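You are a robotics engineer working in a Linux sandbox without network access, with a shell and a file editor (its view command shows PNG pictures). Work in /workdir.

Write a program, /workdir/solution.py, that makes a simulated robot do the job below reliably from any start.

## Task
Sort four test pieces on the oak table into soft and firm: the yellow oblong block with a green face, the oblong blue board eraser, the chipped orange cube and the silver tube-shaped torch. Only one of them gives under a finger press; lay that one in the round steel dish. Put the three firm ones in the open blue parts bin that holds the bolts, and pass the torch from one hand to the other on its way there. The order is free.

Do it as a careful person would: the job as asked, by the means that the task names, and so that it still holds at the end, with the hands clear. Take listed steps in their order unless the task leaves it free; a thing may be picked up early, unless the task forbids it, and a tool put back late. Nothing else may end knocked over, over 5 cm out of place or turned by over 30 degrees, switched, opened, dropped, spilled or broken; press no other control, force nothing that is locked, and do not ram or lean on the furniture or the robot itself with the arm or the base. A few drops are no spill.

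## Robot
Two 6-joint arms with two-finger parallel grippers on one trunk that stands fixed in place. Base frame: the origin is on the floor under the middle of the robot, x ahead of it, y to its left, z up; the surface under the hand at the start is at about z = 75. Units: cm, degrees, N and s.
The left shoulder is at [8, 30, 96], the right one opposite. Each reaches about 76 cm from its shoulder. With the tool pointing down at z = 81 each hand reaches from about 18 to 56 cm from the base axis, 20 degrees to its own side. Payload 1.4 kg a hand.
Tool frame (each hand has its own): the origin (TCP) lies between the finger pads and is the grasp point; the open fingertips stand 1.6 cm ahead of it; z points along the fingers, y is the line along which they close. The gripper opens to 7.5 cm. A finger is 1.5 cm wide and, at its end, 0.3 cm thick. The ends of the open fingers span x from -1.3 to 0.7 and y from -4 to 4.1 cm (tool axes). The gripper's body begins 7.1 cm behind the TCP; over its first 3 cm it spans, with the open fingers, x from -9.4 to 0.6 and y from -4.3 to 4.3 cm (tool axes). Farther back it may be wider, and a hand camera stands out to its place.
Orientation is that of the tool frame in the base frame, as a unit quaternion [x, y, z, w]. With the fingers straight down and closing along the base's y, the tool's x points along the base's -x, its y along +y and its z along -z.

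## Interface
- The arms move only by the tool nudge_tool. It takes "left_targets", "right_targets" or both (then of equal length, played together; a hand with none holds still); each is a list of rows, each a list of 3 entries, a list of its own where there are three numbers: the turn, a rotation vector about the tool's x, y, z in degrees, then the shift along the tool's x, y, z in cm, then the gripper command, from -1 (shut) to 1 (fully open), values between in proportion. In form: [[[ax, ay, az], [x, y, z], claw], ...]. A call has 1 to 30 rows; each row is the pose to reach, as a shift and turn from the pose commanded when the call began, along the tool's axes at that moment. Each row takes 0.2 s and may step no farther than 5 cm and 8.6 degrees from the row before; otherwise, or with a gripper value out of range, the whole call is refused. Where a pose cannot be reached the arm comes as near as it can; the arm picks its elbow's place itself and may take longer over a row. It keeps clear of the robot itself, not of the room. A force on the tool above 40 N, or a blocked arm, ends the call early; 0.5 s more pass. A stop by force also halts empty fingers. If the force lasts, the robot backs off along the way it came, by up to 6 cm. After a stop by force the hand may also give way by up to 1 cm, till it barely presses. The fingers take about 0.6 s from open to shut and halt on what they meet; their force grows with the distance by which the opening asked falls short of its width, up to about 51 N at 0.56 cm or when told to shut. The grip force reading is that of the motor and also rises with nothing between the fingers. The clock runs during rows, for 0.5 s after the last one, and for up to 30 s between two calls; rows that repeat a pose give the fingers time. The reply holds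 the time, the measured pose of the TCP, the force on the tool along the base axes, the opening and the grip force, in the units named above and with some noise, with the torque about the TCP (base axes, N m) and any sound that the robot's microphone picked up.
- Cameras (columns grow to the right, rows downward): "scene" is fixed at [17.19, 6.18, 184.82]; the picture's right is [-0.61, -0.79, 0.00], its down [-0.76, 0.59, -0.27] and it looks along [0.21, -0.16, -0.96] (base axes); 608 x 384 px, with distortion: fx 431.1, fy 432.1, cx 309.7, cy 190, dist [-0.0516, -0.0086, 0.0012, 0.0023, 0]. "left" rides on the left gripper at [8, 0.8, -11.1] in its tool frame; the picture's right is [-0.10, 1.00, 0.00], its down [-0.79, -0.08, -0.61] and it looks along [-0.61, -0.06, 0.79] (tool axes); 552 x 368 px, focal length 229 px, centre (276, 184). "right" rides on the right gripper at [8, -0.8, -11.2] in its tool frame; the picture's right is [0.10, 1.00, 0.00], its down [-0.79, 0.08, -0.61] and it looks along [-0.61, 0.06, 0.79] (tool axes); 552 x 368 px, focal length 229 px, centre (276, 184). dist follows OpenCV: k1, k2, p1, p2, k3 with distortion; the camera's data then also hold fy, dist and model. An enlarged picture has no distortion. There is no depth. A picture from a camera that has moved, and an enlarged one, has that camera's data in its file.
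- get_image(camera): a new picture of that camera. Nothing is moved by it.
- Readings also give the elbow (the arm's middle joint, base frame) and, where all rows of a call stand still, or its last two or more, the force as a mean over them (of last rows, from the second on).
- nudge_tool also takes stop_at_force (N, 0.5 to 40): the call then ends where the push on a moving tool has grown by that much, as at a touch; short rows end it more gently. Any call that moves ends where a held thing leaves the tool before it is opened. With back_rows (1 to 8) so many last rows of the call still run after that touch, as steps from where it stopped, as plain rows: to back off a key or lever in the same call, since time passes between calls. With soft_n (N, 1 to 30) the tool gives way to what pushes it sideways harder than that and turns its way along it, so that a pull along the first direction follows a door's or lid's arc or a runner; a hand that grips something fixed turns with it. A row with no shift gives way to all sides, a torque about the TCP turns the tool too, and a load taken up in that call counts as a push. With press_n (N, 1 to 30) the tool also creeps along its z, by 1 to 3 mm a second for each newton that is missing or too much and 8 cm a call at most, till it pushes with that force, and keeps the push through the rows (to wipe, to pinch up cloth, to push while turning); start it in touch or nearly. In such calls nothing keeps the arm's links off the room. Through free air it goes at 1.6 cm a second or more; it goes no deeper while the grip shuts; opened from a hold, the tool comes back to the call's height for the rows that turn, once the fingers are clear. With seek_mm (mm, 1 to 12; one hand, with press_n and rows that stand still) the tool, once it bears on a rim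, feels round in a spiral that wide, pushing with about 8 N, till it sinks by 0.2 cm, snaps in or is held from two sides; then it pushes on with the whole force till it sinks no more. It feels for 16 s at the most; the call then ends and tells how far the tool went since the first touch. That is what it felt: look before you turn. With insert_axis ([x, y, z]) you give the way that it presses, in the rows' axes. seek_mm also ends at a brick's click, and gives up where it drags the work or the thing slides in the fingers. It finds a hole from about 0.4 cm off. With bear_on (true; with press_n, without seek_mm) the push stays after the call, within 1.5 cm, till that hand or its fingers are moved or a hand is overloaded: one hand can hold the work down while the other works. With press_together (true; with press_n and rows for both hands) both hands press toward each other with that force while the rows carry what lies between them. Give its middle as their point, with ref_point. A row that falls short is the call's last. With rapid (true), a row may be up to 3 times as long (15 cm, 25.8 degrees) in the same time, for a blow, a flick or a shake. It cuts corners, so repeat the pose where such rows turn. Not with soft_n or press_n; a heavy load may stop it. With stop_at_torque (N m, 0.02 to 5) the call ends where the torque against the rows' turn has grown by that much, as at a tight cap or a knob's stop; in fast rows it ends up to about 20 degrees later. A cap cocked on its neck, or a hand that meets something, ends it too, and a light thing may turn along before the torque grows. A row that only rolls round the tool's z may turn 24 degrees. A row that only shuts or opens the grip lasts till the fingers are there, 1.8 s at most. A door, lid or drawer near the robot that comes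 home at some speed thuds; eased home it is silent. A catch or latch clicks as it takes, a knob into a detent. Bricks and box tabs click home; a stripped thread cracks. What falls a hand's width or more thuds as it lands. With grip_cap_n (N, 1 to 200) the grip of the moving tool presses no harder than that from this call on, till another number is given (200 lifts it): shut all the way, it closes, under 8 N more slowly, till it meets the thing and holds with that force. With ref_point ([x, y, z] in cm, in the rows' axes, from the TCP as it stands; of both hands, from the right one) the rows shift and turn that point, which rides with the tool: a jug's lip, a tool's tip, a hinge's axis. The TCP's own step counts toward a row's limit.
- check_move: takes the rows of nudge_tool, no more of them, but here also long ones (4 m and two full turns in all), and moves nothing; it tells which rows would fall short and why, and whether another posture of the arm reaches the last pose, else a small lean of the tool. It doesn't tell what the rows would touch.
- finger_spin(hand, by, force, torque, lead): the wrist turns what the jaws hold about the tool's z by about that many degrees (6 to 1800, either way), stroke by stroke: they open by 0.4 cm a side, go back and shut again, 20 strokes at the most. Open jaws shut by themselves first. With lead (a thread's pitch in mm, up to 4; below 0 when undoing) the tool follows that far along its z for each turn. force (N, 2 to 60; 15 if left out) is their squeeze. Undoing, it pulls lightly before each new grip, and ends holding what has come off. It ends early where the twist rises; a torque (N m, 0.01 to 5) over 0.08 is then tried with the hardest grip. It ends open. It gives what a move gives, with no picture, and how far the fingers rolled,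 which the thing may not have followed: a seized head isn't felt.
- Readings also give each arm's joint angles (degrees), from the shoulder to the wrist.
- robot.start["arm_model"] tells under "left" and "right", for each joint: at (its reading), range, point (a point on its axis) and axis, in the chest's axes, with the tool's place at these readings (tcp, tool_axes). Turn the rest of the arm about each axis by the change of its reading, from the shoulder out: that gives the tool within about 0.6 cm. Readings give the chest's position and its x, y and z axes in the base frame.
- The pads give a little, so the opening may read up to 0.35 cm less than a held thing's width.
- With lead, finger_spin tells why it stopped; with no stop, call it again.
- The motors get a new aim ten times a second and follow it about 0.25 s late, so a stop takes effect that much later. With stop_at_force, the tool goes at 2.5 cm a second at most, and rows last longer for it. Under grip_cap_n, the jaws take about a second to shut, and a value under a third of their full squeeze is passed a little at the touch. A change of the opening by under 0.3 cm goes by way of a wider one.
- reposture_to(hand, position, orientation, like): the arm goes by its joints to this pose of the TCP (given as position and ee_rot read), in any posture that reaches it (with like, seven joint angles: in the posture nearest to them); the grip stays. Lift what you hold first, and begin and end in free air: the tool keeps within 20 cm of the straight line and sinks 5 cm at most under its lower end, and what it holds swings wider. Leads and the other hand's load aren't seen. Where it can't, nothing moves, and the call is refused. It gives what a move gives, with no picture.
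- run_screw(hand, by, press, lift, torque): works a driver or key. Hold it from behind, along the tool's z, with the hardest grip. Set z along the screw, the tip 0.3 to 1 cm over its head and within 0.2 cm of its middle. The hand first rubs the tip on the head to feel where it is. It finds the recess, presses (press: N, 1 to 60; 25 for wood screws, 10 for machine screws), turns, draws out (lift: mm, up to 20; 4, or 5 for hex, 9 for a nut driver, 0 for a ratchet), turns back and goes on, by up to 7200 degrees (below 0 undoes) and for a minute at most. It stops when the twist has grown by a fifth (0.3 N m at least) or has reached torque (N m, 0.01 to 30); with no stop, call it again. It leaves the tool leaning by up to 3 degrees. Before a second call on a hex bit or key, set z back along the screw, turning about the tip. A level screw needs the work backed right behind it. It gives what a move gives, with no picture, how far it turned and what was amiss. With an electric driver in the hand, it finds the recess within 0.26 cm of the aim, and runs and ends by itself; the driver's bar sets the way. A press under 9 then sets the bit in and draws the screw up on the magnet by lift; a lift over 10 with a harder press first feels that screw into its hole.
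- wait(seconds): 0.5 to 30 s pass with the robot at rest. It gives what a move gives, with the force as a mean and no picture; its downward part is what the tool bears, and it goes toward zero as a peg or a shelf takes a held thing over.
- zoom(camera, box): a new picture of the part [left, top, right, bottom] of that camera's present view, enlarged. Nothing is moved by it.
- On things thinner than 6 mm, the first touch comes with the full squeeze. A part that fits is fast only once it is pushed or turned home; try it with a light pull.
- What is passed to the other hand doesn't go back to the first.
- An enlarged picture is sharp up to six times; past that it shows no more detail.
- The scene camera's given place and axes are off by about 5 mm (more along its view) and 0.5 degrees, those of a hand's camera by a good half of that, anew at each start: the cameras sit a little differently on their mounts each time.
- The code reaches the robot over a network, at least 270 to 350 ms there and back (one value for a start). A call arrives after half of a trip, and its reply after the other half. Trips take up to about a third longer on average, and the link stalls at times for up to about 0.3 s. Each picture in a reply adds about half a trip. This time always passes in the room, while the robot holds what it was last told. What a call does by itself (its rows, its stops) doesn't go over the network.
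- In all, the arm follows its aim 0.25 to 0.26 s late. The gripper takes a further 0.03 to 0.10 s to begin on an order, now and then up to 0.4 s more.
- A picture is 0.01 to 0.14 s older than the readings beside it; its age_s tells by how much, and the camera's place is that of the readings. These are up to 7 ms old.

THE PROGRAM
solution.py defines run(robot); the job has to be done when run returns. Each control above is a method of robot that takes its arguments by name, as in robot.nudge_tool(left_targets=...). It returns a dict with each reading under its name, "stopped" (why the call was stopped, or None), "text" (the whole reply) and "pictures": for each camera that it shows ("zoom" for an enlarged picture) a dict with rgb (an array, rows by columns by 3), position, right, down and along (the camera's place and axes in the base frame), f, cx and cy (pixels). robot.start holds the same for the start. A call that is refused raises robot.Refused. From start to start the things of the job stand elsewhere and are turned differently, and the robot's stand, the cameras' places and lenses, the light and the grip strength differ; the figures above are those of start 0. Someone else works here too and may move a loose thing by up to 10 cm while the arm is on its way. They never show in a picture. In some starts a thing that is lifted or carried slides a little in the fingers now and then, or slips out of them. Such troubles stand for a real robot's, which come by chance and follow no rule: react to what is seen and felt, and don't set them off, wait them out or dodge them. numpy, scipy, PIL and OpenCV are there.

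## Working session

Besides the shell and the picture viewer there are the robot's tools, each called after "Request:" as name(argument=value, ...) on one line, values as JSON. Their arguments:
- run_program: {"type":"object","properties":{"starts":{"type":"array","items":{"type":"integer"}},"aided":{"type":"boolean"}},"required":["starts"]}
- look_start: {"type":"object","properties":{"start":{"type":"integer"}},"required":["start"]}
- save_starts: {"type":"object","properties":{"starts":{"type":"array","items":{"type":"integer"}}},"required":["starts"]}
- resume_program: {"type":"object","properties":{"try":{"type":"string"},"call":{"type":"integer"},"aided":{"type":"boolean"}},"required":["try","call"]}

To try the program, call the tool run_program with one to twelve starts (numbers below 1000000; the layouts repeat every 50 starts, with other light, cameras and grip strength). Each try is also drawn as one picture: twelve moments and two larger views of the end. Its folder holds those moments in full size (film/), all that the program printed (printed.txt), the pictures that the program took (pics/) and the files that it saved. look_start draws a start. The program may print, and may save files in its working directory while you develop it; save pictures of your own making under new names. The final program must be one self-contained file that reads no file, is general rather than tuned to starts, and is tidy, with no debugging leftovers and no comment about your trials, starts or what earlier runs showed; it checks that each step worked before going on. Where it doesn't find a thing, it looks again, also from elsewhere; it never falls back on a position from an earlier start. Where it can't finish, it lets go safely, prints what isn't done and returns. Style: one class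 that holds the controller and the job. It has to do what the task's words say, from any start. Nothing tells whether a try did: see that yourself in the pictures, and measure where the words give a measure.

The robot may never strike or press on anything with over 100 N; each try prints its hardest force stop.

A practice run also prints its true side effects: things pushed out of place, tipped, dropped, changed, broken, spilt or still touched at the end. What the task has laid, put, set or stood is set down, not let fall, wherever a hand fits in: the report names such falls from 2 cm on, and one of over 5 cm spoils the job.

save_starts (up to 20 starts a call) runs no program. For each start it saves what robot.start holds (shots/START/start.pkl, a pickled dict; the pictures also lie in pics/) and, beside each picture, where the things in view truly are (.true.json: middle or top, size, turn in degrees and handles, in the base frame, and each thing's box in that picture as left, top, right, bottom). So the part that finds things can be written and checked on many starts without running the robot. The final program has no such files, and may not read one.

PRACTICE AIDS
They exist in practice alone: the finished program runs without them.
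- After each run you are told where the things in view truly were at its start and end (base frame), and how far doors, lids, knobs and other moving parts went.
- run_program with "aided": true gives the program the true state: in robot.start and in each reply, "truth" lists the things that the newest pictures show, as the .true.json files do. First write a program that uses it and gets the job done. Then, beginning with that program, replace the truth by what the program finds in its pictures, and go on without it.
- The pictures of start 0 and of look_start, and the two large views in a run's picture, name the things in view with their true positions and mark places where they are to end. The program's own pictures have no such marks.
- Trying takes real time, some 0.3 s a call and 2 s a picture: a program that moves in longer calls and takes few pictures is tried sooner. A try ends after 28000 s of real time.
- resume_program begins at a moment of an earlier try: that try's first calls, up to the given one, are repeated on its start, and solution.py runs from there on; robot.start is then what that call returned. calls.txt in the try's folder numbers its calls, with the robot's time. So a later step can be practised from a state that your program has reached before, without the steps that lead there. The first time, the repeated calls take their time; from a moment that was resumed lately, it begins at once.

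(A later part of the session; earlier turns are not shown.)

```bash
cd /workdir/dev; sed -n 460,900p sorter.py
```

```text
            if score > 0.4 and 1 < min(a, b) and max(a, b) < 2 * search - 1:
                slope = np.array(np.gradient(match[a - 2:a + 3, b - 2:b + 3]))
                bends, axes = np.linalg.eigh(-np.array(np.gradient(slope, axis=(1, 2)))[..., 2, 2])
                bends = np.maximum(bends, 0.03 * abs(bends[1]) + 1e-6)
                peak = (a, b) + np.clip(axes @ (slope[:, 2, 2] @ axes / bends), -1, 1)
                matches.append([MAP_ORIGIN + MAP_CELL * np.array([i, j]), MAP_CELL * (peak - search),
                                *(axes * np.sqrt(bends / bends[1])).T])
        matches = np.reshape(matches, (-1, 4, 2))
        return matches[:, 0], matches[:, 1], matches[:, 2:]

    def register(self, arm, view, tool):
        """Puts a hand's view on the map; the hand's error is updated where the grain matches."""
        mount, expected = view.pose, displaced(tool, arm.error)
        pose, random = expected, np.random.default_rng(0)
        for search, tolerance in ((56, 0.5), (24, 0.25), (9, 0.15), (6, 0.12)):
            view.pose = pose @ mount
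            seen, offsets, weights = self.match_grain(view, search)
            if len(seen) < 10:
                break
            rays = (np.insert(seen, 2, TABLE, 1) - view.pose[:3, 3]) @ view.pose[:3, :3]
            nudged = displaced(pose, 0.01 * np.eye(6)) @ mount
            rays, origins = rays @ np.swapaxes(nudged[:, :3, :3], 1, 2), nudged[:, None, :3, 3]
            hits = origins + rays * (TABLE - origins[..., 2:]) / rays[..., 2:]
            slopes = weights @ np.moveaxis(hits[..., :2] - seen, 0, -1) / 0.01
            offsets = np.einsum("nkl,nl->nk", weights, offsets)
            prior = np.diag((0.2 / np.array(HAND_DRIFT)) ** 2)
            agree = 4 * (random.random((200, len(seen))).argsort(1) < 4)
            for _ in range(5):
                normal = np.tensordot(agree, np.swapaxes(slopes, 1, 2) @ slopes, 1) + prior
                moment = agree @ np.einsum("nki,nk->ni", slopes, offsets) + prior @ difference(expected, pose)
                changes = np.linalg.solve(normal, moment[..., None])[..., 0]
                misses = np.einsum("nki,ti->tnk", slopes, changes) - offsets
                agree = np.linalg.norm(misses, axis=-1) < tolerance
            support = agree.sum(1)
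            pose = displaced(pose, changes[support.argmax()])
        else:
            view.support = (support.max(), len(seen))
            if support.max() >= max(15, 0.7 * len(seen)):
                arm.error, view.registered = difference(pose, tool), True
        view.pose = displaced(tool, arm.error) @ mount

    # ---------------------------------------------------------------- finding things

    @staticmethod
    def paint(shape, outlines):
        mask = np.zeros(shape, np.uint8)
        for outline in outlines:
            cv2.fillConvexPoly(mask, cv2.convexHull(np.int32(np.round(outline * 16))), 1, shift=4)
        return mask

    @staticmethod
    def pixels_per_cm(view, thing):
        return view.lens[0, 0] / np.linalg.norm((thing.pose - view.pose)[:3, 3])

    def silhouette(self, thing, view):
        return self.paint(view.valid.shape, [self.project(view, transform(thing.pose, part))
                                             for part in self.parts(thing)])

    def outline_score(self, thing, view, reach):
        """A function of a pose: how well the thing's outline lies on edges that bound its colour."""
        parts, scale = self.parts(thing), self.pixels_per_cm(view, thing)
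        pixels = self.project(view, transform(thing.pose, np.vstack(parts)))
        low, high = np.clip([pixels.min(0) - reach * scale, pixels.max(0) + reach * scale],
                            0, view.valid.shape[::-1]).astype(int)
        if min(high - low) < 10:
            return lambda pose: 0.0
        crop = np.s_[low[1]:high[1], low[0]:high[0]]
        weight = np.pad(view.valid[crop][2:-2, 2:-2], 2) / scale
        own = np.float32(view.colours[thing.name][crop])
        if thing.name in ("eraser", "torch"):  # their shaded sides look grey
            own = np.maximum(own, np.float32(0.6) * view.colours["dish"][crop])
        if thing.name == "torch":  # its rim mirrors what is around it
            own = grown(own, 0.25 * scale)
        down, right = np.gradient(sum(blurred(own, sigma) * sigma for sigma in scale * np.array([0.15, 0.45])))
        inward = 1.25 * (right + 1j * down) * weight
        down, right = np.gradient(np.log(blurred(view.rgb[crop], 0.9) + 7), axis=(0, 1))
        energy = (right**2 + down**2).sum(-1)
        edges = ((right + 1j * down) ** 2).sum(-1) / (0.5 * energy + blurred(energy, 4) + 4e-4)
        edges = (blurred(edges.real, 1.5) + 1j * blurred(edges.imag, 1.5)) * weight

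        def score(pose):
            mask = self.paint(own.shape, [self.project(view, transform(pose, part)) - low for part in parts])
            total = 0.0
            for contour in cv2.findContours(mask, cv2.RETR_EXTERNAL, cv2.CHAIN_APPROX_NONE)[0]:
                x, y = contour[::2, 0].T
                normal = (np.roll(y - 1j * x, -2) - np.roll(y - 1j * x, 2)) / 4
                total += np.vdot(normal, inward[y, x]) + np.vdot(normal**2 / (abs(normal) + 1e-6), edges[y, x])
            return total.real

        return score

    def fit(self, thing, views, moved, spans, stiffness):
        """The thing at the best of the poses `moved(a, b, c)`, sought within `spans` of zero."""
        scores = [self.outline_score(thing, view, spans[0] + 3) for view in views]
        steps = np.stack(combinations(*[(-1, 0, 1)] * 3), 1)

        def merit(change):
            pose = moved(*change)
            return sum(score(pose) for score in scores) - stiffness * np.linalg.norm(change)

        def climb(change):
            for stride in (0.5, 0.25, 0.12, 0.06):
                for _ in range(6):
                    step = max(stride * steps, key=lambda step: merit(change + step))
                    change = change + step
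                    if not step.any():
                        break
            return change

        grid = np.stack(combinations(*[range(-span, span + 1) for span in spans]), 1)
        starts = [np.zeros(3)] + [change for change in sorted(grid, key=merit)[-3:] if change.any()]
        return at_pose(thing, moved(*max(map(climb, starts), key=merit)))

    def fit_lying(self, thing, views, spans=(1, 1, 1), stiffness=0.05):
        return self.fit(thing, views, lambda x, y, yaw: displaced(thing.pose, np.array([x, y, 0, 0, 0, 10 * yaw])),
                        spans, stiffness)

    def shares(self, thing, view, colour):
        """The share of a colour within a thing's outline, and just around it."""
        inside = self.silhouette(thing, view)
        around = grown(inside, 0.7 * self.pixels_per_cm(view, thing)) - inside
        areas = [(area > 0) & view.valid for area in (inside, around)]
        return [view.colours[colour][area].sum() / max(area.sum(), 50) for area in areas]

    def likeness(self, thing, view):
        return np.subtract(*self.shares(thing, view, thing.name))

    def cut_off(self, thing, view):
        """The share of a thing that lies at or beyond the border of a picture."""
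        pixels = self.project(view, transform(thing.pose, self.piece_balls(thing)[:, :3]))
        to_border = np.minimum(pixels, view.valid.shape[::-1] - pixels).min(1)
        return np.mean(to_border < self.pixels_per_cm(view, thing))

    def guesses(self, thing, view, home):
        """Rough poses at which a thing's shape matches its colour, seen from above."""
        name, cell, parts = thing.name, 0.25, self.parts(thing)
        floor = TABLE + (FLOORS[home.name] if home else 0)
        layer, oak = (self.from_above(view, view.colours[colour], floor + 0.7 * thing.size[2], cell)
                      for colour in (name, "oak"))
        if home:
            layer *= self.paint(layer.shape, [((transform(home.pose, part)[:, :2] - MAP_ORIGIN) / cell)[:, ::-1]
                                              for part in self.parts(home)])
        period = {"dish": 10, "cube": 90, "torch": 360}.get(name, 180)
        yaws = np.arange(-period / 2, period / 2, 10)
        if home and name == "torch" and name in self.things and self.things[name].home:
            yaws = heading(self.things[name].pose) + np.arange(-40, 41, 5)  # the bin hides which end is which
        reach, matches = int((np.hypot(*thing.size[:2]) / 2 + 1.5) / cell), []
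        for yaw in yaws:
            outlines = [transform(turn("z", yaw), part)[:, 1::-1] / cell + reach for part in parts]
            inside = self.paint((2 * reach + 1,) * 2, outlines)
            around = grown(inside, 5) - inside
            match = cv2.filter2D(layer, -1, inside / inside.sum() - around / around.sum())
            if not home and name != "bin":
                match *= cv2.filter2D(0.5 + 0.5 * oak, -1, around / around.sum())
            match[:int((self.edge - MAP_ORIGIN[0]) / cell)] = 0
            _, score, _, place = cv2.minMaxLoc(match)
            matches.append((score, yaw, *(MAP_ORIGIN + cell * np.array(place[::-1]))))
        height, pitch = TORCH_REST if name == "torch" else (thing.size[2] / 2, 0)
        peaks = [max(group.tolist()) for group in np.array_split(matches, 4) if len(group)]
        return [shift(x, y, floor + height) @ turn("z", yaw) @ turn("y", pitch)
                for score, yaw, x, y in peaks if score > max(0.2, 0.7 * max(peaks)[0])]

    def find(self, name, view, home=None):
        """The best match for a thing that lies on the table or in a container, or None."""
        length, width, height = SIZES[name]
        best, best_score = None, 0.3 if home else 0.77 if name == "torch" else 0.72
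        for size in [SIZES[name]] + [(length, height, width)] * (name in ("sponge", "eraser")):
            shape = Record(name=name, size=size, home=home and home.name)
            for pose in self.guesses(shape, view, home):
                thing = self.fit_lying(at_pose(shape, pose), [view])
                score = self.likeness(thing, view) - 0.1 * (size != SIZES[name])
                if not home:
                    score += 0.3 * self.shares(thing, view, "oak")[1]
                    score -= 0.7 * self.cut_off(thing, view) * (name in PIECES)
                if score > best_score and thing.pose[0, 3] > self.edge:
                    best, best_score = thing, score
        return best

    def map_table(self):
        """Takes the table's grain and its extent from the scene."""
        self.grain, self.bare = self.wood_grain(self.scene)
        wood = cv2.morphologyEx(self.bare, cv2.MORPH_OPEN, np.ones((15, 15)))
        self.top = self.paint(wood.shape, [np.argwhere(wood)[:, ::-1]])
        self.edge = MAP_ORIGIN[0] + MAP_CELL * wood.any(1).argmax() - 0.3

    def map_clutter(self):
        """Gives a height to whatever covers the table and is no thing of the job."""
        known = self.paint(self.scene.valid.shape, [
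            self.project(self.scene, transform(thing.pose, part))
            for thing in self.things.values() for part in self.parts(thing)])
        unknown = ~self.scene.colours["oak"] & (cv2.dilate(known, np.ones((13, 13), np.uint8)) == 0)
        covered = np.uint8(self.from_above(self.scene, unknown, TABLE + 2) > 0.5) & self.top
        depth = cv2.distanceTransform(cv2.medianBlur(covered, 5), cv2.DIST_L2, 3) * MAP_CELL
        self.clutter = cv2.dilate(np.clip(4 * (depth - 0.5), 0, CLUTTER_HEIGHT), np.ones((25, 25), np.uint8))

    def map_bolts(self, view):
        """Marks, in the bin's own frame and with a margin, where something lies on its floor."""
        floor = transform(self.things["bin"].pose, np.insert(FLOOR_GRID, 2, 0, -1))
        not_blue, red = (self.on_map(self.from_above(view, layer, TABLE + BOLT_HEIGHT), floor)
                         for layer in (~view.colours["bin"], view.rgb[..., 0]))
        taken = np.uint8((not_blue > 0.5) | (red > 1.6 * np.median(red)))
        _, labels = cv2.connectedComponents(cv2.morphologyEx(taken, cv2.MORPH_OPEN, np.ones((4, 4))))
        border = np.concatenate([[0], labels[0], labels[-1], labels[:, 0], labels[:, -1]])
        self.bolts = grown(np.uint8(~np.isin(labels, border)), 3)

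    def relief(self, home):
        """A function that gives the height of the floor, bolt or piece under points in a container."""
        if home is None:
            return lambda points: TABLE
        heights = TABLE + FLOORS[home.name] + BOLT_HEIGHT * self.bolts * (home.name == "bin")
        grid = transform(home.pose, np.insert(FLOOR_GRID, 2, 0, -1))
        for thing in self.things.values():
            if thing.home == home.name:
                for level in np.arange(TABLE + 1, TABLE + 9, 0.3):
                    grid[..., 2] = level
                    heights = np.maximum(heights, level * (self.distance(thing, grid) < 0.25))

        def height_under(points):
            local = transform(np.linalg.inv(home.pose), points)[..., :2] - FLOOR_GRID[0, 0]
            cells = np.clip(local / FLOOR_CELL, 0, np.array(heights.shape) - 1).astype(int)
            return heights[cells[..., 0], cells[..., 1]]

        return height_under

    def close_ups(self, thing):
        """An enlarged view of a thing from the scene camera, or none if it is out of sight."""
        height, width = np.array(self.scene.valid.shape) / 2
        middle = self.project(self.scene, thing.pose[:3, 3]) / 2
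        if not (0 < middle[0] < width and 0 < middle[1] < height):
            return []
        half = self.pixels_per_cm(self.scene, thing) * (thing.size[0] / 4 + 4) * np.array([width / height, 1])
        middle = np.clip(middle, half, (width, height) - half)
        box = np.concatenate([middle - half, middle + half]).astype(int).tolist()
        return [self.blank_arms(self.make_view(self.robot.zoom(camera="scene", box=box)["pictures"]["zoom"]))]

    def relocate(self, thing, pose):
        """Gives a thing a new pose, together with what lies in it; returns the move."""
        move = pose @ np.linalg.inv(thing.pose)
        for other in self.things.values():
            if other is thing or other.home == thing.name:
                other.pose = move @ other.pose
        return move

    def look_for(self, name, view):
        """Brings a thing up to date from a view; it is forgotten if its place is seen to be bare."""
        known = self.things.get(name)
        if any(thing.home == name for thing in self.things.values()):
            span = 11 if self.shares(known, view, "oak")[0] > 0.2 else 1
            self.relocate(known, self.fit_lying(known, [view], (span, span, 0), 0.5).pose)
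            return
        homes = [self.things[home] for home in ("bin", "dish") if name in self.soft and home in self.things]
        places = [None] + [home for home in homes if (name, home.name) != ("torch", "dish")]
        for home in sorted(places, key=lambda home: home is not self.things.get(known and known.home)):
            thing = self.find(name, view, home)
            if thing and (home or not any(self.overhang(other, thing.pose[None, :3, 3]) < 0 for other in homes)):
                self.things[name] = thing
                break
        else:
            if known and self.is_bare(known, view):
                del self.things[name]
        if name == "bin" and name in self.things and self.bolts is None:
            self.map_bolts(view)

    def is_bare(self, thing, view):
        """Whether the place of a thing that was not found shows the table, or is covered by no piece."""
        if not thing.home:
            return self.shares(thing, view, "oak")[0] > 0.4
        return not any((self.silhouette(thing, view) & self.silhouette(other, view)).any()
                       for other in self.things.values() if other is not thing and other.home)

    @staticmethod
    def overhang(home, points):
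        """How far the outermost of some points lies beyond a container's walls, seen from above."""
        local, half = transform(np.linalg.inv(home.pose), points)[:, :2], np.array(home.size[:2]) / 2
        return (np.hypot(*local.T) - half[0] if home.name == "dish" else np.abs(local) - half).max()

    def survey(self):
        """Finds everything anew, with the arms out of the way; the hands look for what is missing."""
        for arm in self.arms:
            self.park(arm)
        first, self.scene = self.scene is None, self.scene_view()
        self.map_table()
        for name in reversed(SIZES):
            self.look_for(name, self.scene)
        self.map_clutter()
        if first:
            readings, self.readings = self.readings, self.robot.start
            for arm in self.arms:
                self.hand_view(arm, self.robot.start)
            self.readings = readings
        for arm in self.arms:
            self.search(arm)

    def search(self, arm):
        """Carries a hand's camera over its side of the table until nothing is missing."""
        for swing, reach in ((20, 36), (-15, 32), (-55, 38), (-35, 54), (0, 54)):
            missing = [name for name in reversed(SIZES) if name not in self.things]
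            if not missing:
                break
            self.travel(arm, shift(*arm.base) @ turn("z", swing * arm.side) @ shift(reach, 0, 3) @ pointing_down(45))
            view = self.hand_view(arm)
            for name in missing:
                self.look_for(name, view)
            self.map_clutter()
        self.park(arm)

    # ---------------------------------------------------------------- planning

    @staticmethod
    def grips(piece):
        """Poses of the tool in a piece's frame, and their costs."""
        if piece.name == "torch":
            along, flip, lean = combinations((-5.5, -4.5, -3.5, 0, 1), (0, 180), range(0, 41, 10))
            cost = ((along - 0.5) / 4) ** 2 + ((lean - 15) / 30) ** 2
            return shift(along, 0, 0.2) @ turn("z", flip) @ pointing_down(lean), cost
        spare = max(piece.size[0] / 2 - 2.2, 0)
        along, lean = combinations(np.unique(spare * np.array([-1, -0.5, 0, 0.5, 1])),
                                   (-10, 0, 10, 20, 28, 35, 42, 48))
        cost = (along / 2.5) ** 2 + ((lean - 15) / 30) ** 2
        return shift(along, 0, piece.size[2] / 2 - 0.8) @ pointing_down(lean), cost

    @staticmethod
    def stances(piece):
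        """Poses in which a piece may be taken to lie; the jaws square up a small skew."""
        if piece.name == "torch":
            yaw, skew, roll = combinations(0, 0, (-20, -10, 0, 10, 20))
        elif piece.name == "cube":
            yaw, skew, roll = combinations(range(0, 360, 90), range(-20, 21, 10), (-20, -10, 0, 10, 20))
        else:
            yaw, skew, roll = combinations((0, 180), 0, (-8, 0, 8))
        slack = {"torch": 15, "cube": 9, "eraser": 7, "sponge": 4}[piece.name]
        return piece.pose @ turn("z", yaw + skew) @ turn("x", roll), (skew**2 + roll**2) / slack**2

    def spots(self, piece, home):
        """Poses in which a piece can be let go in its home, or on the table, and their costs."""
        balls, height_under, round_ = self.piece_balls(piece), self.relief(home), piece.name == "torch"

        def air_under(poses, balls):
            points = transform(poses, balls[:, :3])
            return (points[..., 2] - balls[:, 3] - height_under(points)).min(1)

        def lowered(poses):
            return shift(z=-air_under(poses, balls)) @ poses

        yaws = range(-45, 45, 15) if piece.name == "cube" else range(-90, 90, 10)
        if home is None:
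            x, y, yaw = combinations(np.arange(28, 50, 3), np.arange(-28, 29, 4), yaws)
            poses, cost = shift(x, y) @ turn("z", yaw), np.hypot(x - 38, y) / 8 + np.abs(yaw) / 40
            inside = self.on_map(self.top, transform(shift(-3) @ poses, balls[:, :3])).all(1)
            wanted, least = 5.0, 1.5
        else:
            slot = (home.name == "bin") * 0.6 ** self.setbacks[piece.name] * np.array(SLOTS[piece.name])
            dx, dy, yaw = combinations(0.7 * np.arange(-6, 17), 0.5 * np.arange(-12, 11), yaws)
            local = shift(slot[0] + dx, slot[1] + dy) @ turn("z", yaw)
            extent = np.abs(transform(local, np.vstack(self.parts(piece))[::3])[..., :2]).max(1)
            poses, inside = home.pose @ local, (extent < np.array(home.size[:2]) / 2).all(1)
            if home.name == "dish":
                cost = np.hypot(dx, dy)
            elif piece.name == "cube":
                cost = np.hypot(dx, dy) / 4
            else:
                cost = np.abs(dx) / 3 + np.abs(dy) * (2.5 if round_ else 0.7) + np.abs(yaw) / 10
            wanted, least = 0.9, 0.2
        poses, cost = lowered(poses[inside]), cost[inside]
        gaps = np.min([(self.distance(thing, transform(poses, balls[:, :3])) - balls[:, 3]).min(1)
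                       for thing in self.things.values() if thing.name != piece.name and not thing.home], 0)
        cost = cost + 2 * shortfall(gaps, wanted, least) + poses[:, 2, 3] - poses[:, 2, 3].min()
        if not round_:  # it tips over unless each quarter of it is borne
            quarters = [balls[(balls[:, :2] * (x, y) > 0.3).all(1)] for x in (-1, 1) for y in (-1, 1)]
            cost += 1.5 * np.max([air_under(poses, quarter) for quarter in quarters], 0)
        best = np.argsort(cost)[:min(120, np.isfinite(cost).sum())]
        index, flip, pitch, roll = combinations(
            best, range(0, 360, 90 if piece.name == "cube" else 180),
            np.array([-5, -3, -2, -1, 0, 1, 2, 3, 5]) * min(9, 60 / piece.size[0]),
            range(-40, 41, 8) if round_ else range(-16, 17, 8))
        index = index.astype(int)
        tipped = lowered(poses[index] @ turn("z", flip) @ turn("y", pitch) @ turn("x", roll))
        fall = np.maximum(tipped[:, 2, 3] - poses[index, 2, 3], 0)
        return tipped, cost[index] + 2 * fall + (pitch / 15) ** 2 + (roll / (60 if round_ else 15)) ** 2

    def best_pose(self, arm, piece, poses, costs, opening):
        """The cheapest of some tool poses, counting reach and clearance: (cost, pose)."""
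        low, near, high = (self.strain(arm, shift(z=height) @ poses) for height in (0, 3.5, 8))
        costs = costs + np.maximum(low, near) + 0.5 * np.minimum(high, 5)
        order, balls, best = np.argsort(costs), self.hand_balls(opening), (np.inf, None)
        for batch in np.array_split(order, len(order) // 100 + 1):
            if not len(batch) or costs[batch[0]] >= best[0]:
                break
            gaps = self.clearance(poses[batch], balls, piece.name)
            totals = costs[batch] + 4 * shortfall(gaps, 1.1, 0.2 - self.leeway)
            if totals.min() < best[0]:
                best = totals.min(), poses[batch[totals.argmin()]]
        return best

    def take_pose(self, arm, piece, grip):
        """The best way to take a lying piece with a grip: (cost, pose, opening)."""
        poses, costs = self.stances(piece)
        options = []
        for extra, play in ((0, 2.6), (1, 1.4)):
            opening = min(self.grip_width(piece) + play, FULL_OPENING)
            options.append((*self.best_pose(arm, piece, poses @ grip, costs + extra, opening), opening))
        return min(options, key=lambda option: option[0])

    def release_opening(self, piece):
        return min(self.grip_width(piece) + 0.9, FULL_OPENING)

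    def lay_pose(self, arm, piece, grip, spots):
        return self.best_pose(arm, piece, spots[0] @ grip, spots[1], self.release_opening(piece))

    def plan_carry(self, piece, home, arms):
        """The hand and the grip that best suit both taking a piece and laying it down."""
        spots, best = self.spots(piece, home), Record(cost=np.inf)
        options = [(cost + self.take_pose(arm, piece, grip)[0], arm, grip)
                   for arm in arms for grip, cost in zip(*self.grips(piece))]
        for cost, arm, grip in sorted(options, key=lambda option: option[0]):
            if not len(spots[1]) or cost + spots[1].min() >= best.cost:
                break
            cost += self.lay_pose(arm, piece, grip, spots)[0]
            if cost < best.cost:
                best = Record(cost=cost, arm=arm, grip=grip)
        return best

    def gap_between(self, balls, pose, others):
        """The least gap between two sets of balls, the second of them at a pose."""
        gaps = cdist(balls[:, :3], transform(pose, others[:, :3]))
        return (gaps - balls[:, 3:] - others[:, 3]).min()

    def plan_meeting(self, giver, piece, grip, next_grip):
        """Where the hands can meet on the torch: (cost, giver's pose, taker's pose in its frame)."""
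        taker, best = self.other(giver), (np.inf, None, None)
        if abs(grip[0, 3] - next_grip[0, 3]) < 3.6:
            return best
        shut, wide = self.hand_balls(self.grip_width(piece)), self.hand_balls(FULL_OPENING)
        x, y, z, yaw, roll = combinations((32, 36, 40, 44), (-6, 0, 6), (10, 13, 17),
                                          range(0, 360, 15), range(-105, 106, 15))
        torch = shift(x, y, TABLE + z) @ turn("z", yaw) @ turn("x", roll)
        costs = (z / 5 + np.abs(y) / 12 + self.strain(giver, torch @ grip)
                 + np.abs(x - self.things["bin"].pose[0, 3] + 18) / 4)
        torch, costs = torch[np.isfinite(costs)], costs[np.isfinite(costs)]
        for apart in range(135, 226, 15):
            hold = turn("x", apart) @ next_grip
```

```bash
cd /workdir/dev; sed -n 900,1343p sorter.py
```

```text
            hold = turn("x", apart) @ next_grip
            relative = np.linalg.inv(grip) @ hold
            gap = min(min(self.gap_between(shut, relative @ shift(z=-back), wide if back else shut),
                          self.gap_between(wide, shift(z=back) @ relative, shut)) for back in (0, 0.1, 2))
            totals = costs + 3 * shortfall(gap, 2.2, 1.2) + self.strain(taker, torch @ hold)
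            totals += self.strain(taker, torch @ hold @ shift(z=-5))
            totals += self.strain(giver, torch @ grip @ shift(z=-5))
            for index in np.argsort(totals)[:150]:
                if totals[index] >= best[0]:
                    break
                hands = torch[index] @ np.array([grip, hold])[:, None] @ shift(z=np.array([0, -7]))
                if (self.clearance(hands, wide, piece.name).min() > 2.5
                        and self.clearance(torch[index], self.piece_balls(piece), piece.name) > 3):
                    best = totals[index], torch[index] @ grip, hold
        return best

    def taker_grips(self, taker, piece):
        """The grips with which a hand can lay the torch in the bin, cheapest first."""
        spots = self.spots(piece, self.things["bin"])
        options = [(cost + self.lay_pose(taker, piece, grip, spots)[0], grip)
                   for grip, cost in zip(*self.grips(piece))]
        return sorted((option for option in options if np.isfinite(option[0])), key=lambda option: option[0])

    def plan_relay(self, piece):
        """The hand and the grip that take the torch so that the other hand can bin it."""
        best = Record(cost=np.inf)
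        for giver in self.arms:
            takes = [(cost + self.take_pose(giver, piece, grip)[0], grip)
                     for grip, cost in zip(*self.grips(piece))]
            if not any(np.isfinite(cost) for cost, _ in takes):
                continue
            pairs = [(first + second, grip, next_grip)
                     for second, next_grip in self.taker_grips(self.other(giver), piece)
                     for first, grip in takes if abs(grip[0, 3] - next_grip[0, 3]) >= 4]
            for cost, grip, next_grip in sorted(pairs, key=lambda pair: pair[0])[:30]:
                if cost + 3.5 >= best.cost:
                    break
                cost += self.plan_meeting(giver, piece, grip, next_grip)[0]
                if cost < best.cost:
                    best = Record(cost=cost, arm=giver, grip=grip)
        return best

    def plan_hand_over(self, giver):
        """The best meeting for the torch as it is held: (giver's pose, taker's pose in its frame)."""
        best, meeting = np.inf, None
        for cost, next_grip in self.taker_grips(self.other(giver), giver.piece):
            if cost + 3 < best:
                extra, *poses = self.plan_meeting(giver, giver.piece, giver.grip, next_grip)
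                if cost + extra < best:
                    best, meeting = cost + extra, poses
        if meeting is None:
            raise RuntimeError("the hands cannot meet with this grip on the torch")
        return meeting

    def load_balls(self, arm):
        """The outline of a hand together with what it holds, in the tool's frame."""
        balls = self.hand_balls(max(self.width(arm), arm.opening))
        if arm.piece is None:
            return balls
        load = self.piece_balls(arm.piece)
        load[:, :3] = transform(np.linalg.inv(arm.grip), load[:, :3])
        return np.vstack([balls, load])

    def plan_route(self, arm, goal):
        """A path that rises no higher than it must, goes across and comes down on the goal."""
        start, other = self.aimed_pose(arm), self.other(arm)
        ends = self.joint_angles(arm, displaced(np.array([start, goal]), -arm.error))[0]
        across = displaced(self.chain(arm, np.linspace(*ends, 40))[-1], arm.error)
        across[:, 2, 3] = np.linspace(start[2, 3], goal[2, 3], 40)
        balls, other_balls = self.load_balls(arm), self.load_balls(other)
        best, best_room = None, -np.inf
        for rise, aside in zip(*combinations(range(0, 21, 2), (0, 8))):
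            cruise = shift(y=aside * arm.side * np.sin(np.linspace(0, np.pi, 40))) @ across
            cruise[:, 2, 3] = np.maximum(cruise[:, 2, 3], cruise[:, 2, 3].min() + rise)
            path = np.vstack([line(start, cruise[0], 6), cruise, line(cruise[-1], goal, 6)])
            path = displaced(self.within_reach(arm, displaced(path, -arm.error)), arm.error)
            gaps = np.minimum(self.clearance(path, balls, arm.piece and arm.piece.name),
                              [self.gap_between(other_balls, pose, balls)
                               for pose in np.linalg.inv(self.true_pose(other)) @ path])
            gone, to_go = separation(path, path[0]), separation(path, path[-1])
            room = (gaps - np.minimum(3, np.minimum(gaps[0] + gone / 4, gaps[-1] + to_go / 4))).min()
            if room > best_room + 0.1:
                best, best_room = path, room
            if room > -0.3:
                break
        return best

    # ---------------------------------------------------------------- moving

    def command(self, arm, poses, openings=None, **options):
        """One call that takes a hand through commanded poses."""
        steps = np.linalg.inv(arm.aim) @ poses
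        openings = np.broadcast_to(arm.opening if openings is None else openings, len(steps))
        rows = [[Rotation.from_matrix(step[:3, :3]).as_rotvec(degrees=True).tolist(),
                 step[:3, 3].tolist(), float(np.clip(2 * opening / FULL_OPENING - 1, -1, 1))]
                for step, opening in zip(steps, openings)]
        reply = self.robot.nudge_tool(**{arm.name + "_targets": rows}, **options)
        arm.aim = poses[-1]
        self.take_reply(reply, [arm])

    def take_reply(self, reply, arms):
        """Keeps the readings of a call, and raises if it was stopped or a piece has slipped out."""
        self.readings = reply
        trouble = reply["stopped"] or next((key for key in reply if "out of reach" in key), None)
        for arm in arms:
            if trouble:
                arm.aim, arm.halted = self.read_pose(arm.name), True
        for arm in self.arms:
            if arm.piece and (self.width(arm) < 1.0 or self.readings[arm.name + "_finger_force"] < 1.5):
                trouble = f"the {arm.piece.name} has slipped out of the {arm.name} hand"
                self.things.pop(arm.piece.name, None)
                arm.piece = None
        if trouble:
            raise RuntimeError(trouble)

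    def regain_aim(self, arm):
        """Commands a known pose after a stop, which leaves the aim somewhere on the way."""
        pose = self.within_reach(arm, shift(z=1.5) @ self.read_pose(arm.name))
        arm.halted, arm.lag = False, np.zeros(6)
        reply = self.robot.reposture_to(
            hand=arm.name, position=pose[:3, 3].tolist(), like=list(self.readings[arm.name + "_joint angles"]),
            orientation=Rotation.from_matrix(pose[:3, :3]).as_quat().tolist())
        arm.aim = pose
        self.take_reply(reply, [arm])

    def follow(self, arm, path, pace):
        """Follows a path on the map at `pace` cm a row, easing in and out so as not to swing."""
        path = self.within_reach(arm, displaced(displaced(path, -arm.error), arm.lag))
        path = np.vstack([arm.aim[None], path])
        steps = difference(path[1:], path[:-1])
        bends = np.diff(self.joint_angles(arm, path)[0][:, :3], axis=0)
        lengths = 1e-6 + np.max([np.linalg.norm(steps[:, :3], axis=1) / pace,
                                 np.linalg.norm(steps[:, 3:], axis=1) / min(8, 2.5 * pace),
                                 np.abs(bends).max(1) / (1 + 1.5 * pace)], 0)
        marks, ramp = np.append(0, np.cumsum(lengths)), 6 if pace > 2 else 3
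        calls = int(np.ceil(marks[-1] / (31 - ramp)))
        count = int(np.ceil(marks[-1] / calls)) + ramp - 1
        speeds = np.minimum(ramp, np.minimum(np.arange(count) + 1, count - np.arange(count)))
        for call in range(calls):
            along = (call + np.cumsum(speeds) / speeds.sum()) * marks[-1] / calls
            place = np.interp(along, marks, np.arange(len(marks)))
            index = np.minimum(place.astype(int), len(steps) - 1)
            self.command(arm, displaced(path[index], steps[index] * (place - index)[:, None]))

    def come_to_rest(self, arm):
        """Waits until an arm has stopped swinging."""
        for _ in range(6):
            before = self.read_pose(arm.name)
            self.take_reply(self.robot.wait(seconds=0.5), [arm])
            if separation(self.read_pose(arm.name), before) < 0.15:
                break

    def glide(self, arm, goal, pace=1.2):
        self.follow(arm, line(self.aimed_pose(arm), goal), pace)

    def travel(self, arm, goal):
        self.follow(arm, self.plan_route(arm, goal), 2.8 if arm.piece else 4.0)

    def learn_lag(self, arm, gain):
        trail = difference(self.aimed_pose(arm), self.true_pose(arm))
        arm.lag = np.clip(arm.lag + gain * trail, (-1.8, -1.8, -1.1, -5, -5, -5), (1.8, 1.8, 3.5, 5, 5, 5))

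    def settle(self, arm, goal, tolerance):
        """Works off the sag and the friction that keep a hand from its goal; returns the miss."""
        goal = displaced(self.within_reach(arm, displaced(goal, -arm.error)), arm.error)
        for _ in range(4):
            miss = difference(goal, self.true_pose(arm))
            sideways = abs(miss[:3] @ goal[:3, 1])
            if max(np.linalg.norm(miss[:3]), 2 * sideways, np.linalg.norm(miss[3:]) / 5) < tolerance:
                break
            self.learn_lag(arm, 0.8)
            self.glide(arm, goal)
        return separation(goal, self.true_pose(arm))

    def lower(self, arm, goal, heights=(3.0, 1.6, 0.6, -0.3, -1.1, -1.9, -2.7, -3.5, -4.3)):
        """Goes down toward a goal, and past it, until something bears the hand; then eases off."""
        free_lag = arm.lag
        for height in heights:
            before = self.read_pose(arm.name)[2, 3]
            self.glide(arm, shift(z=height) @ goal, 0.8 if height > 1 else 0.4)
            now = self.read_pose(arm.name)[2, 3]
            if now - arm.aim[2, 3] > 1.2 and before - now < 0.3:
                break
            self.learn_lag(arm, 0.6 * np.array([1, 1, height > 1, 1, 1, 1]))
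            if height > 1:
                free_lag = arm.lag
        arm.lag = free_lag
        self.glide(arm, shift(z=-0.3) @ self.true_pose(arm), 0.6)

    def withdraw(self, arm):
        """Takes a hand away from the work: out along its fingers' plane, then up."""
        pose = self.true_pose(arm)
        if not arm.piece:
            arm.lag = np.zeros(6)
        if abs(pose[2, 1]) > 0.75 and not arm.piece:
            self.glide(arm, pose @ shift(z=-7))
        elif pose[2, 3] < TABLE + 10:
            out = shift(*3 * ((0, 0, 1) - pose[2, 1] * pose[:3, 1])) @ pose
            self.follow(arm, np.array([out, shift(z=TABLE + 14 - out[2, 3]) @ out]), 1.2)

    def open_to(self, arm, opening, rows=3):
        openings = np.linspace(self.width(arm), opening, rows + 1)[1:]
        arm.opening, arm.shut, arm.piece = opening, False, None
        self.command(arm, np.array([arm.aim] * rows), openings)

    def squeeze(self, arm, force, opening=0.0, rows=1):
        arm.opening, arm.shut = opening, True
        self.command(arm, np.array([arm.aim] * rows), grip_cap_n=force)
        return self.width(arm)

    def park(self, arm):
        if np.linalg.norm(difference(self.aimed_pose(arm), arm.rest)[:3]) > 4:
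            self.travel(arm, arm.rest)

    # ---------------------------------------------------------------- handling

    def confirm(self, arm, piece):
        """Looks from a hand at a lying piece; returns the small move to where it is seen."""
        view = self.hand_view(arm)
        seen = self.fit_lying(piece, [view], stiffness=1.5)
        if separation(seen.pose, piece.pose) > 2 or self.likeness(seen, view) < 0.35:
            raise RuntimeError(f"the {piece.name} is not where it was")
        return self.relocate(piece, seen.pose)

    def pick(self, arm, piece, grip):
        """Takes a piece from where it lies and presses it to tell whether it is soft."""
        _, goal, arm.opening = self.take_pose(arm, piece, grip)
        self.travel(arm, shift(z=7) @ goal)
        goal = self.confirm(arm, piece) @ goal
        self.glide(arm, shift(z=3.8) @ goal)
        self.settle(arm, shift(z=3.8) @ goal, 0.5)
        goal = self.confirm(arm, piece) @ goal
        self.settle(arm, shift(z=3.8) @ goal, 0.35)
        self.glide(arm, goal, 0.8)
        if self.settle(arm, goal, 0.4) > 1.0:
            raise RuntimeError(f"the fingers did not get round the {piece.name}")
        self.press(arm, piece)
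        arm.piece, arm.grip = piece, self.squared(grip, np.linalg.inv(goal) @ self.true_pose(arm))
        piece.home = None
        self.glide(arm, shift(z=4.5) @ goal)
        self.settle(arm, shift(z=4.5) @ goal, 1.0)

    def press(self, arm, piece):
        """Closes the fingers on a piece and notes whether it gives; a firm one is gripped hard."""
        light = self.squeeze(arm, LIGHT_PRESS)
        touch = min(light, self.grip_width(piece))
        hard = self.squeeze(arm, HARD_PRESS, touch - PRESS_DEPTH, 8)
        if abs(light - self.grip_width(piece)) > 1.6 or hard < 1.6:
            raise RuntimeError(f"the fingers did not close well on the {piece.name}")
        self.soft[piece.name] = touch - hard > SOFT_GIVE
        if not self.soft[piece.name]:
            self.squeeze(arm, FULL_PRESS)

    @staticmethod
    def squared(grip, miss):
        """A grip that was missed by a little, after the jaws have squared the piece up."""
        return grip @ shift(miss[0, 3], 0, miss[2, 3]) @ turn("y", difference(miss, np.eye(4))[4])

    def check_hold(self, arm):
        """Looks how the piece sits in the fingers: (how far it has slid, the views of it)."""
        piece, views = arm.piece, [self.hand_view(arm)]
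        tool, held = self.true_pose(arm), np.linalg.inv(arm.grip)
        piece.pose = tool @ held
        views += self.close_ups(piece)
        piece.pose = self.fit(piece, views, lambda x, z, pitch: tool @ shift(x, 0, z) @ turn("y", 10 * pitch) @ held,
                              (3, 3, 7), 0.2 + 0.1 * piece.size[0]).pose
        arm.grip = np.linalg.inv(piece.pose) @ tool
        return separation(piece.pose, tool @ held), views

    def check_home(self, arm, home, views):
        """Looks past a held piece at its container; returns the move to where that is seen."""
        for view in views:
            margin = 0.4 * self.pixels_per_cm(view, arm.piece)
            view.valid &= grown(self.silhouette(arm.piece, view), margin) == 0
        if max(self.shares(home, view, "oak")[0] for view in views) > 0.2:
            return self.relocate(home, self.fit_lying(home, views, (11, 11, 0), 0.5).pose)
        seen = self.fit(home, views[:1], lambda *offset: shift(*offset) @ home.pose, (2, 2, 1), 3.0)
        offset = (seen.pose - home.pose)[:3, 3]
        if not views[0].registered:
            arm.error[:3] -= offset
        elif np.hypot(*offset[:2]) > 1.5:
            return self.relocate(home, self.fit_lying(home, views, (2, 2, 0), 3.0).pose)
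        return np.eye(4)

    def hand_over(self, giver):
        """Passes the torch to the other hand, which it returns."""
        taker, piece = self.other(giver), giver.piece
        for _ in range(3):
            offer, hold = self.plan_hand_over(giver)
            self.travel(giver, offer)
            self.settle(giver, offer, 0.6)
            if self.check_hold(giver)[0] < 0.8:
                break
        taker.opening = FULL_OPENING
        self.travel(taker, piece.pose @ hold @ shift(z=-7))
        self.hand_view(taker)
        self.settle(taker, piece.pose @ hold @ shift(z=-7), 0.5)
        if self.check_hold(giver)[0] > 1.0:
            raise RuntimeError("the torch has slid while the other hand came near")
        goal = piece.pose @ hold
        self.glide(taker, goal)
        if self.settle(taker, goal, 0.3) > 1.0 or self.squeeze(taker, HARD_PRESS) < 2.5:
            raise RuntimeError("the other hand did not get round the torch")
        if not 2.6 < self.squeeze(taker, FULL_PRESS) < 4.7:
            raise RuntimeError("the other hand did not get hold of the torch")
        upright = turn("x", np.degrees(np.arctan2(-hold[1, 2], -hold[2, 2]))) @ hold
        taker.piece, taker.grip = piece, self.squared(upright, np.linalg.inv(goal) @ self.true_pose(taker))
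        self.torch_taker = taker
        self.open_to(giver, FULL_OPENING, 5)
        giver.lag = np.zeros(6)
        self.glide(giver, piece.pose @ giver.grip @ shift(z=-7))
        self.park(giver)
        taker.lag[2] = TORCH_SAG
        self.check_hold(taker)
        return taker

    def lay(self, arm, home):
        """Sets the held piece down in its home, or on the table, and lets go of it."""
        piece = arm.piece
        for _ in range(4):
            _, goal = self.lay_pose(arm, piece, arm.grip, self.spots(piece, home))
            if goal is None:
                raise RuntimeError(f"no room to lay the {piece.name} down with this grip")
            if self.approach(arm, goal, home):
                break
        self.lower(arm, goal)
        if self.true_pose(arm)[2, 3] - goal[2, 3] > 1.2 + 0.5 * self.setbacks[piece.name]:
            self.setbacks[piece.name] += 1
            raise RuntimeError(f"the {piece.name} met something on its way down")
        piece.pose, piece.home = goal @ np.linalg.inv(arm.grip), home and home.name
        self.open_to(arm, self.release_opening(piece), 5)
        self.withdraw(arm)

    def approach(self, arm, goal, home):
        """Brings a held piece close above a goal; tells whether all has stayed as planned."""
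        planned = np.linalg.inv(arm.grip)
        for height, move in ((max(home.size[2], 6) if home else 6, self.travel), (4.5, self.glide)):
            move(arm, shift(z=height) @ goal)
            views = self.check_hold(arm)[1]
            moved = home and not np.allclose(self.check_home(arm, home, views), np.eye(4))
            if moved or separation(np.linalg.inv(arm.grip), planned) > 0.9:
                return False
            self.settle(arm, shift(z=height) @ goal, 0.6)
        return True

    # ---------------------------------------------------------------- the job

    def home_name(self, name):
        """Where a piece belongs; until it has been pressed, a sponge is taken to be soft."""
        return "dish" if self.soft.get(name, name == "sponge") else "bin"

    def is_sorted(self, name):
        """Whether a piece was last seen in its home, and not across the rim."""
        piece = self.things.get(name)
        if not piece or piece.home != self.home_name(name) or name == "torch" and not self.torch_taker:
            return False
        ends = transform(piece.pose, np.outer((-0.5, 0.5), (piece.size[0], 0, 0)))
        return self.overhang(self.things[piece.home], ends) < (0.3 if piece.home == "bin" else -0.3)

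    def unsorted(self):
        return [name for name in PIECES if not self.is_sorted(name)]

    def plan_for(self, piece, direct):
        """How to take a piece to its home, or else to a better place on the table."""
        if piece.name == "torch" and direct and not self.torch_taker:
            return self.plan_relay(piece)
        arms = [self.torch_taker] if piece.name == "torch" and self.torch_taker else self.arms
        return self.plan_carry(piece, self.things[self.home_name(piece.name)] if direct else None, arms)

    def fetch(self):
        """Picks up the first piece that can be taken: (the hand, whether it can go home from there)."""
        names = [name for name in self.unsorted() if name in self.things and self.home_name(name) in self.things]
        for self.leeway, direct in ((0, True), (0.4, True), (0, False), (0.7, True), (0.7, False)):
            for name in names:
                for view in self.close_ups(self.things[name]):
                    self.things[name] = self.fit_lying(self.things[name], [view])
                plan = self.plan_for(self.things[name], direct)
                if np.isfinite(plan.cost):
                    self.pick(plan.arm, self.things[name], plan.grip)
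                    return plan.arm, direct
        return None, False

    def deliver(self, arm, direct):
        """Takes the held piece home; a piece that hangs by the fingertips goes back on the table."""
        piece = arm.piece
        self.check_hold(arm)
        hangs = self.distance(piece, self.true_pose(arm)[:3, 3]) > 0.4 + 0.4 * self.regrips[piece.name]
        self.regrips[piece.name] += hangs
        if hangs or not direct:
            return self.lay(arm, None)
        if piece.name == "torch" and arm is not self.torch_taker:
            arm = self.hand_over(arm)
        return self.lay(arm, self.things[self.home_name(piece.name)])

    def recover(self):
        """Gets the hands clear after a step that did not work out."""
        self.take_reply(self.robot.wait(seconds=2), self.arms)
        for arm in sorted(self.arms, key=lambda arm: arm.piece is not None):
            if arm.shut and not arm.piece:
                least = FULL_OPENING if self.other(arm).piece else 4.5
                self.open_to(arm, np.clip(self.width(arm) + 1, least, FULL_OPENING))
            if arm.halted:
                self.regain_aim(arm)
            self.withdraw(arm)
        for arm in self.arms:
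            if not arm.piece:
                self.park(arm)

    def let_go(self):
        """Puts whatever is still held straight down."""
        for arm in self.arms:
            if arm.piece:
                pose = self.true_pose(arm)
                lowest = transform(pose, self.load_balls(arm)[:, :3])[:, 2].min()
                self.lower(arm, shift(z=TABLE - lowest) @ pose, np.arange(lowest - TABLE, -4, -0.8))
                self.open_to(arm, self.release_opening(arm.piece), 5)
                self.withdraw(arm)

    def run(self):
        failures = 0
        for attempt in range(ATTEMPTS):
            try:
                if failures:
                    self.recover()
                if failures > 6 or attempt >= ATTEMPTS - 2:
                    self.let_go()
                arm, direct = next((arm for arm in self.arms if arm.piece), None), failures < 3
                if arm is None:
                    self.survey()
                    failures = 0
                    arm, direct = self.fetch() if attempt < ATTEMPTS - 8 else (None, False)
                if arm is None:
                    break
                self.deliver(arm, direct)
                failures = 0
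            except (RuntimeError, self.robot.Refused) as trouble:
                print(f"Trying again: {trouble}.")
                failures += 1
        left = self.unsorted()
        print("Not sorted: " + ", ".join(left) + "." if left else "All four pieces are sorted.")


def run(robot):
    Sorter(robot).run()
```

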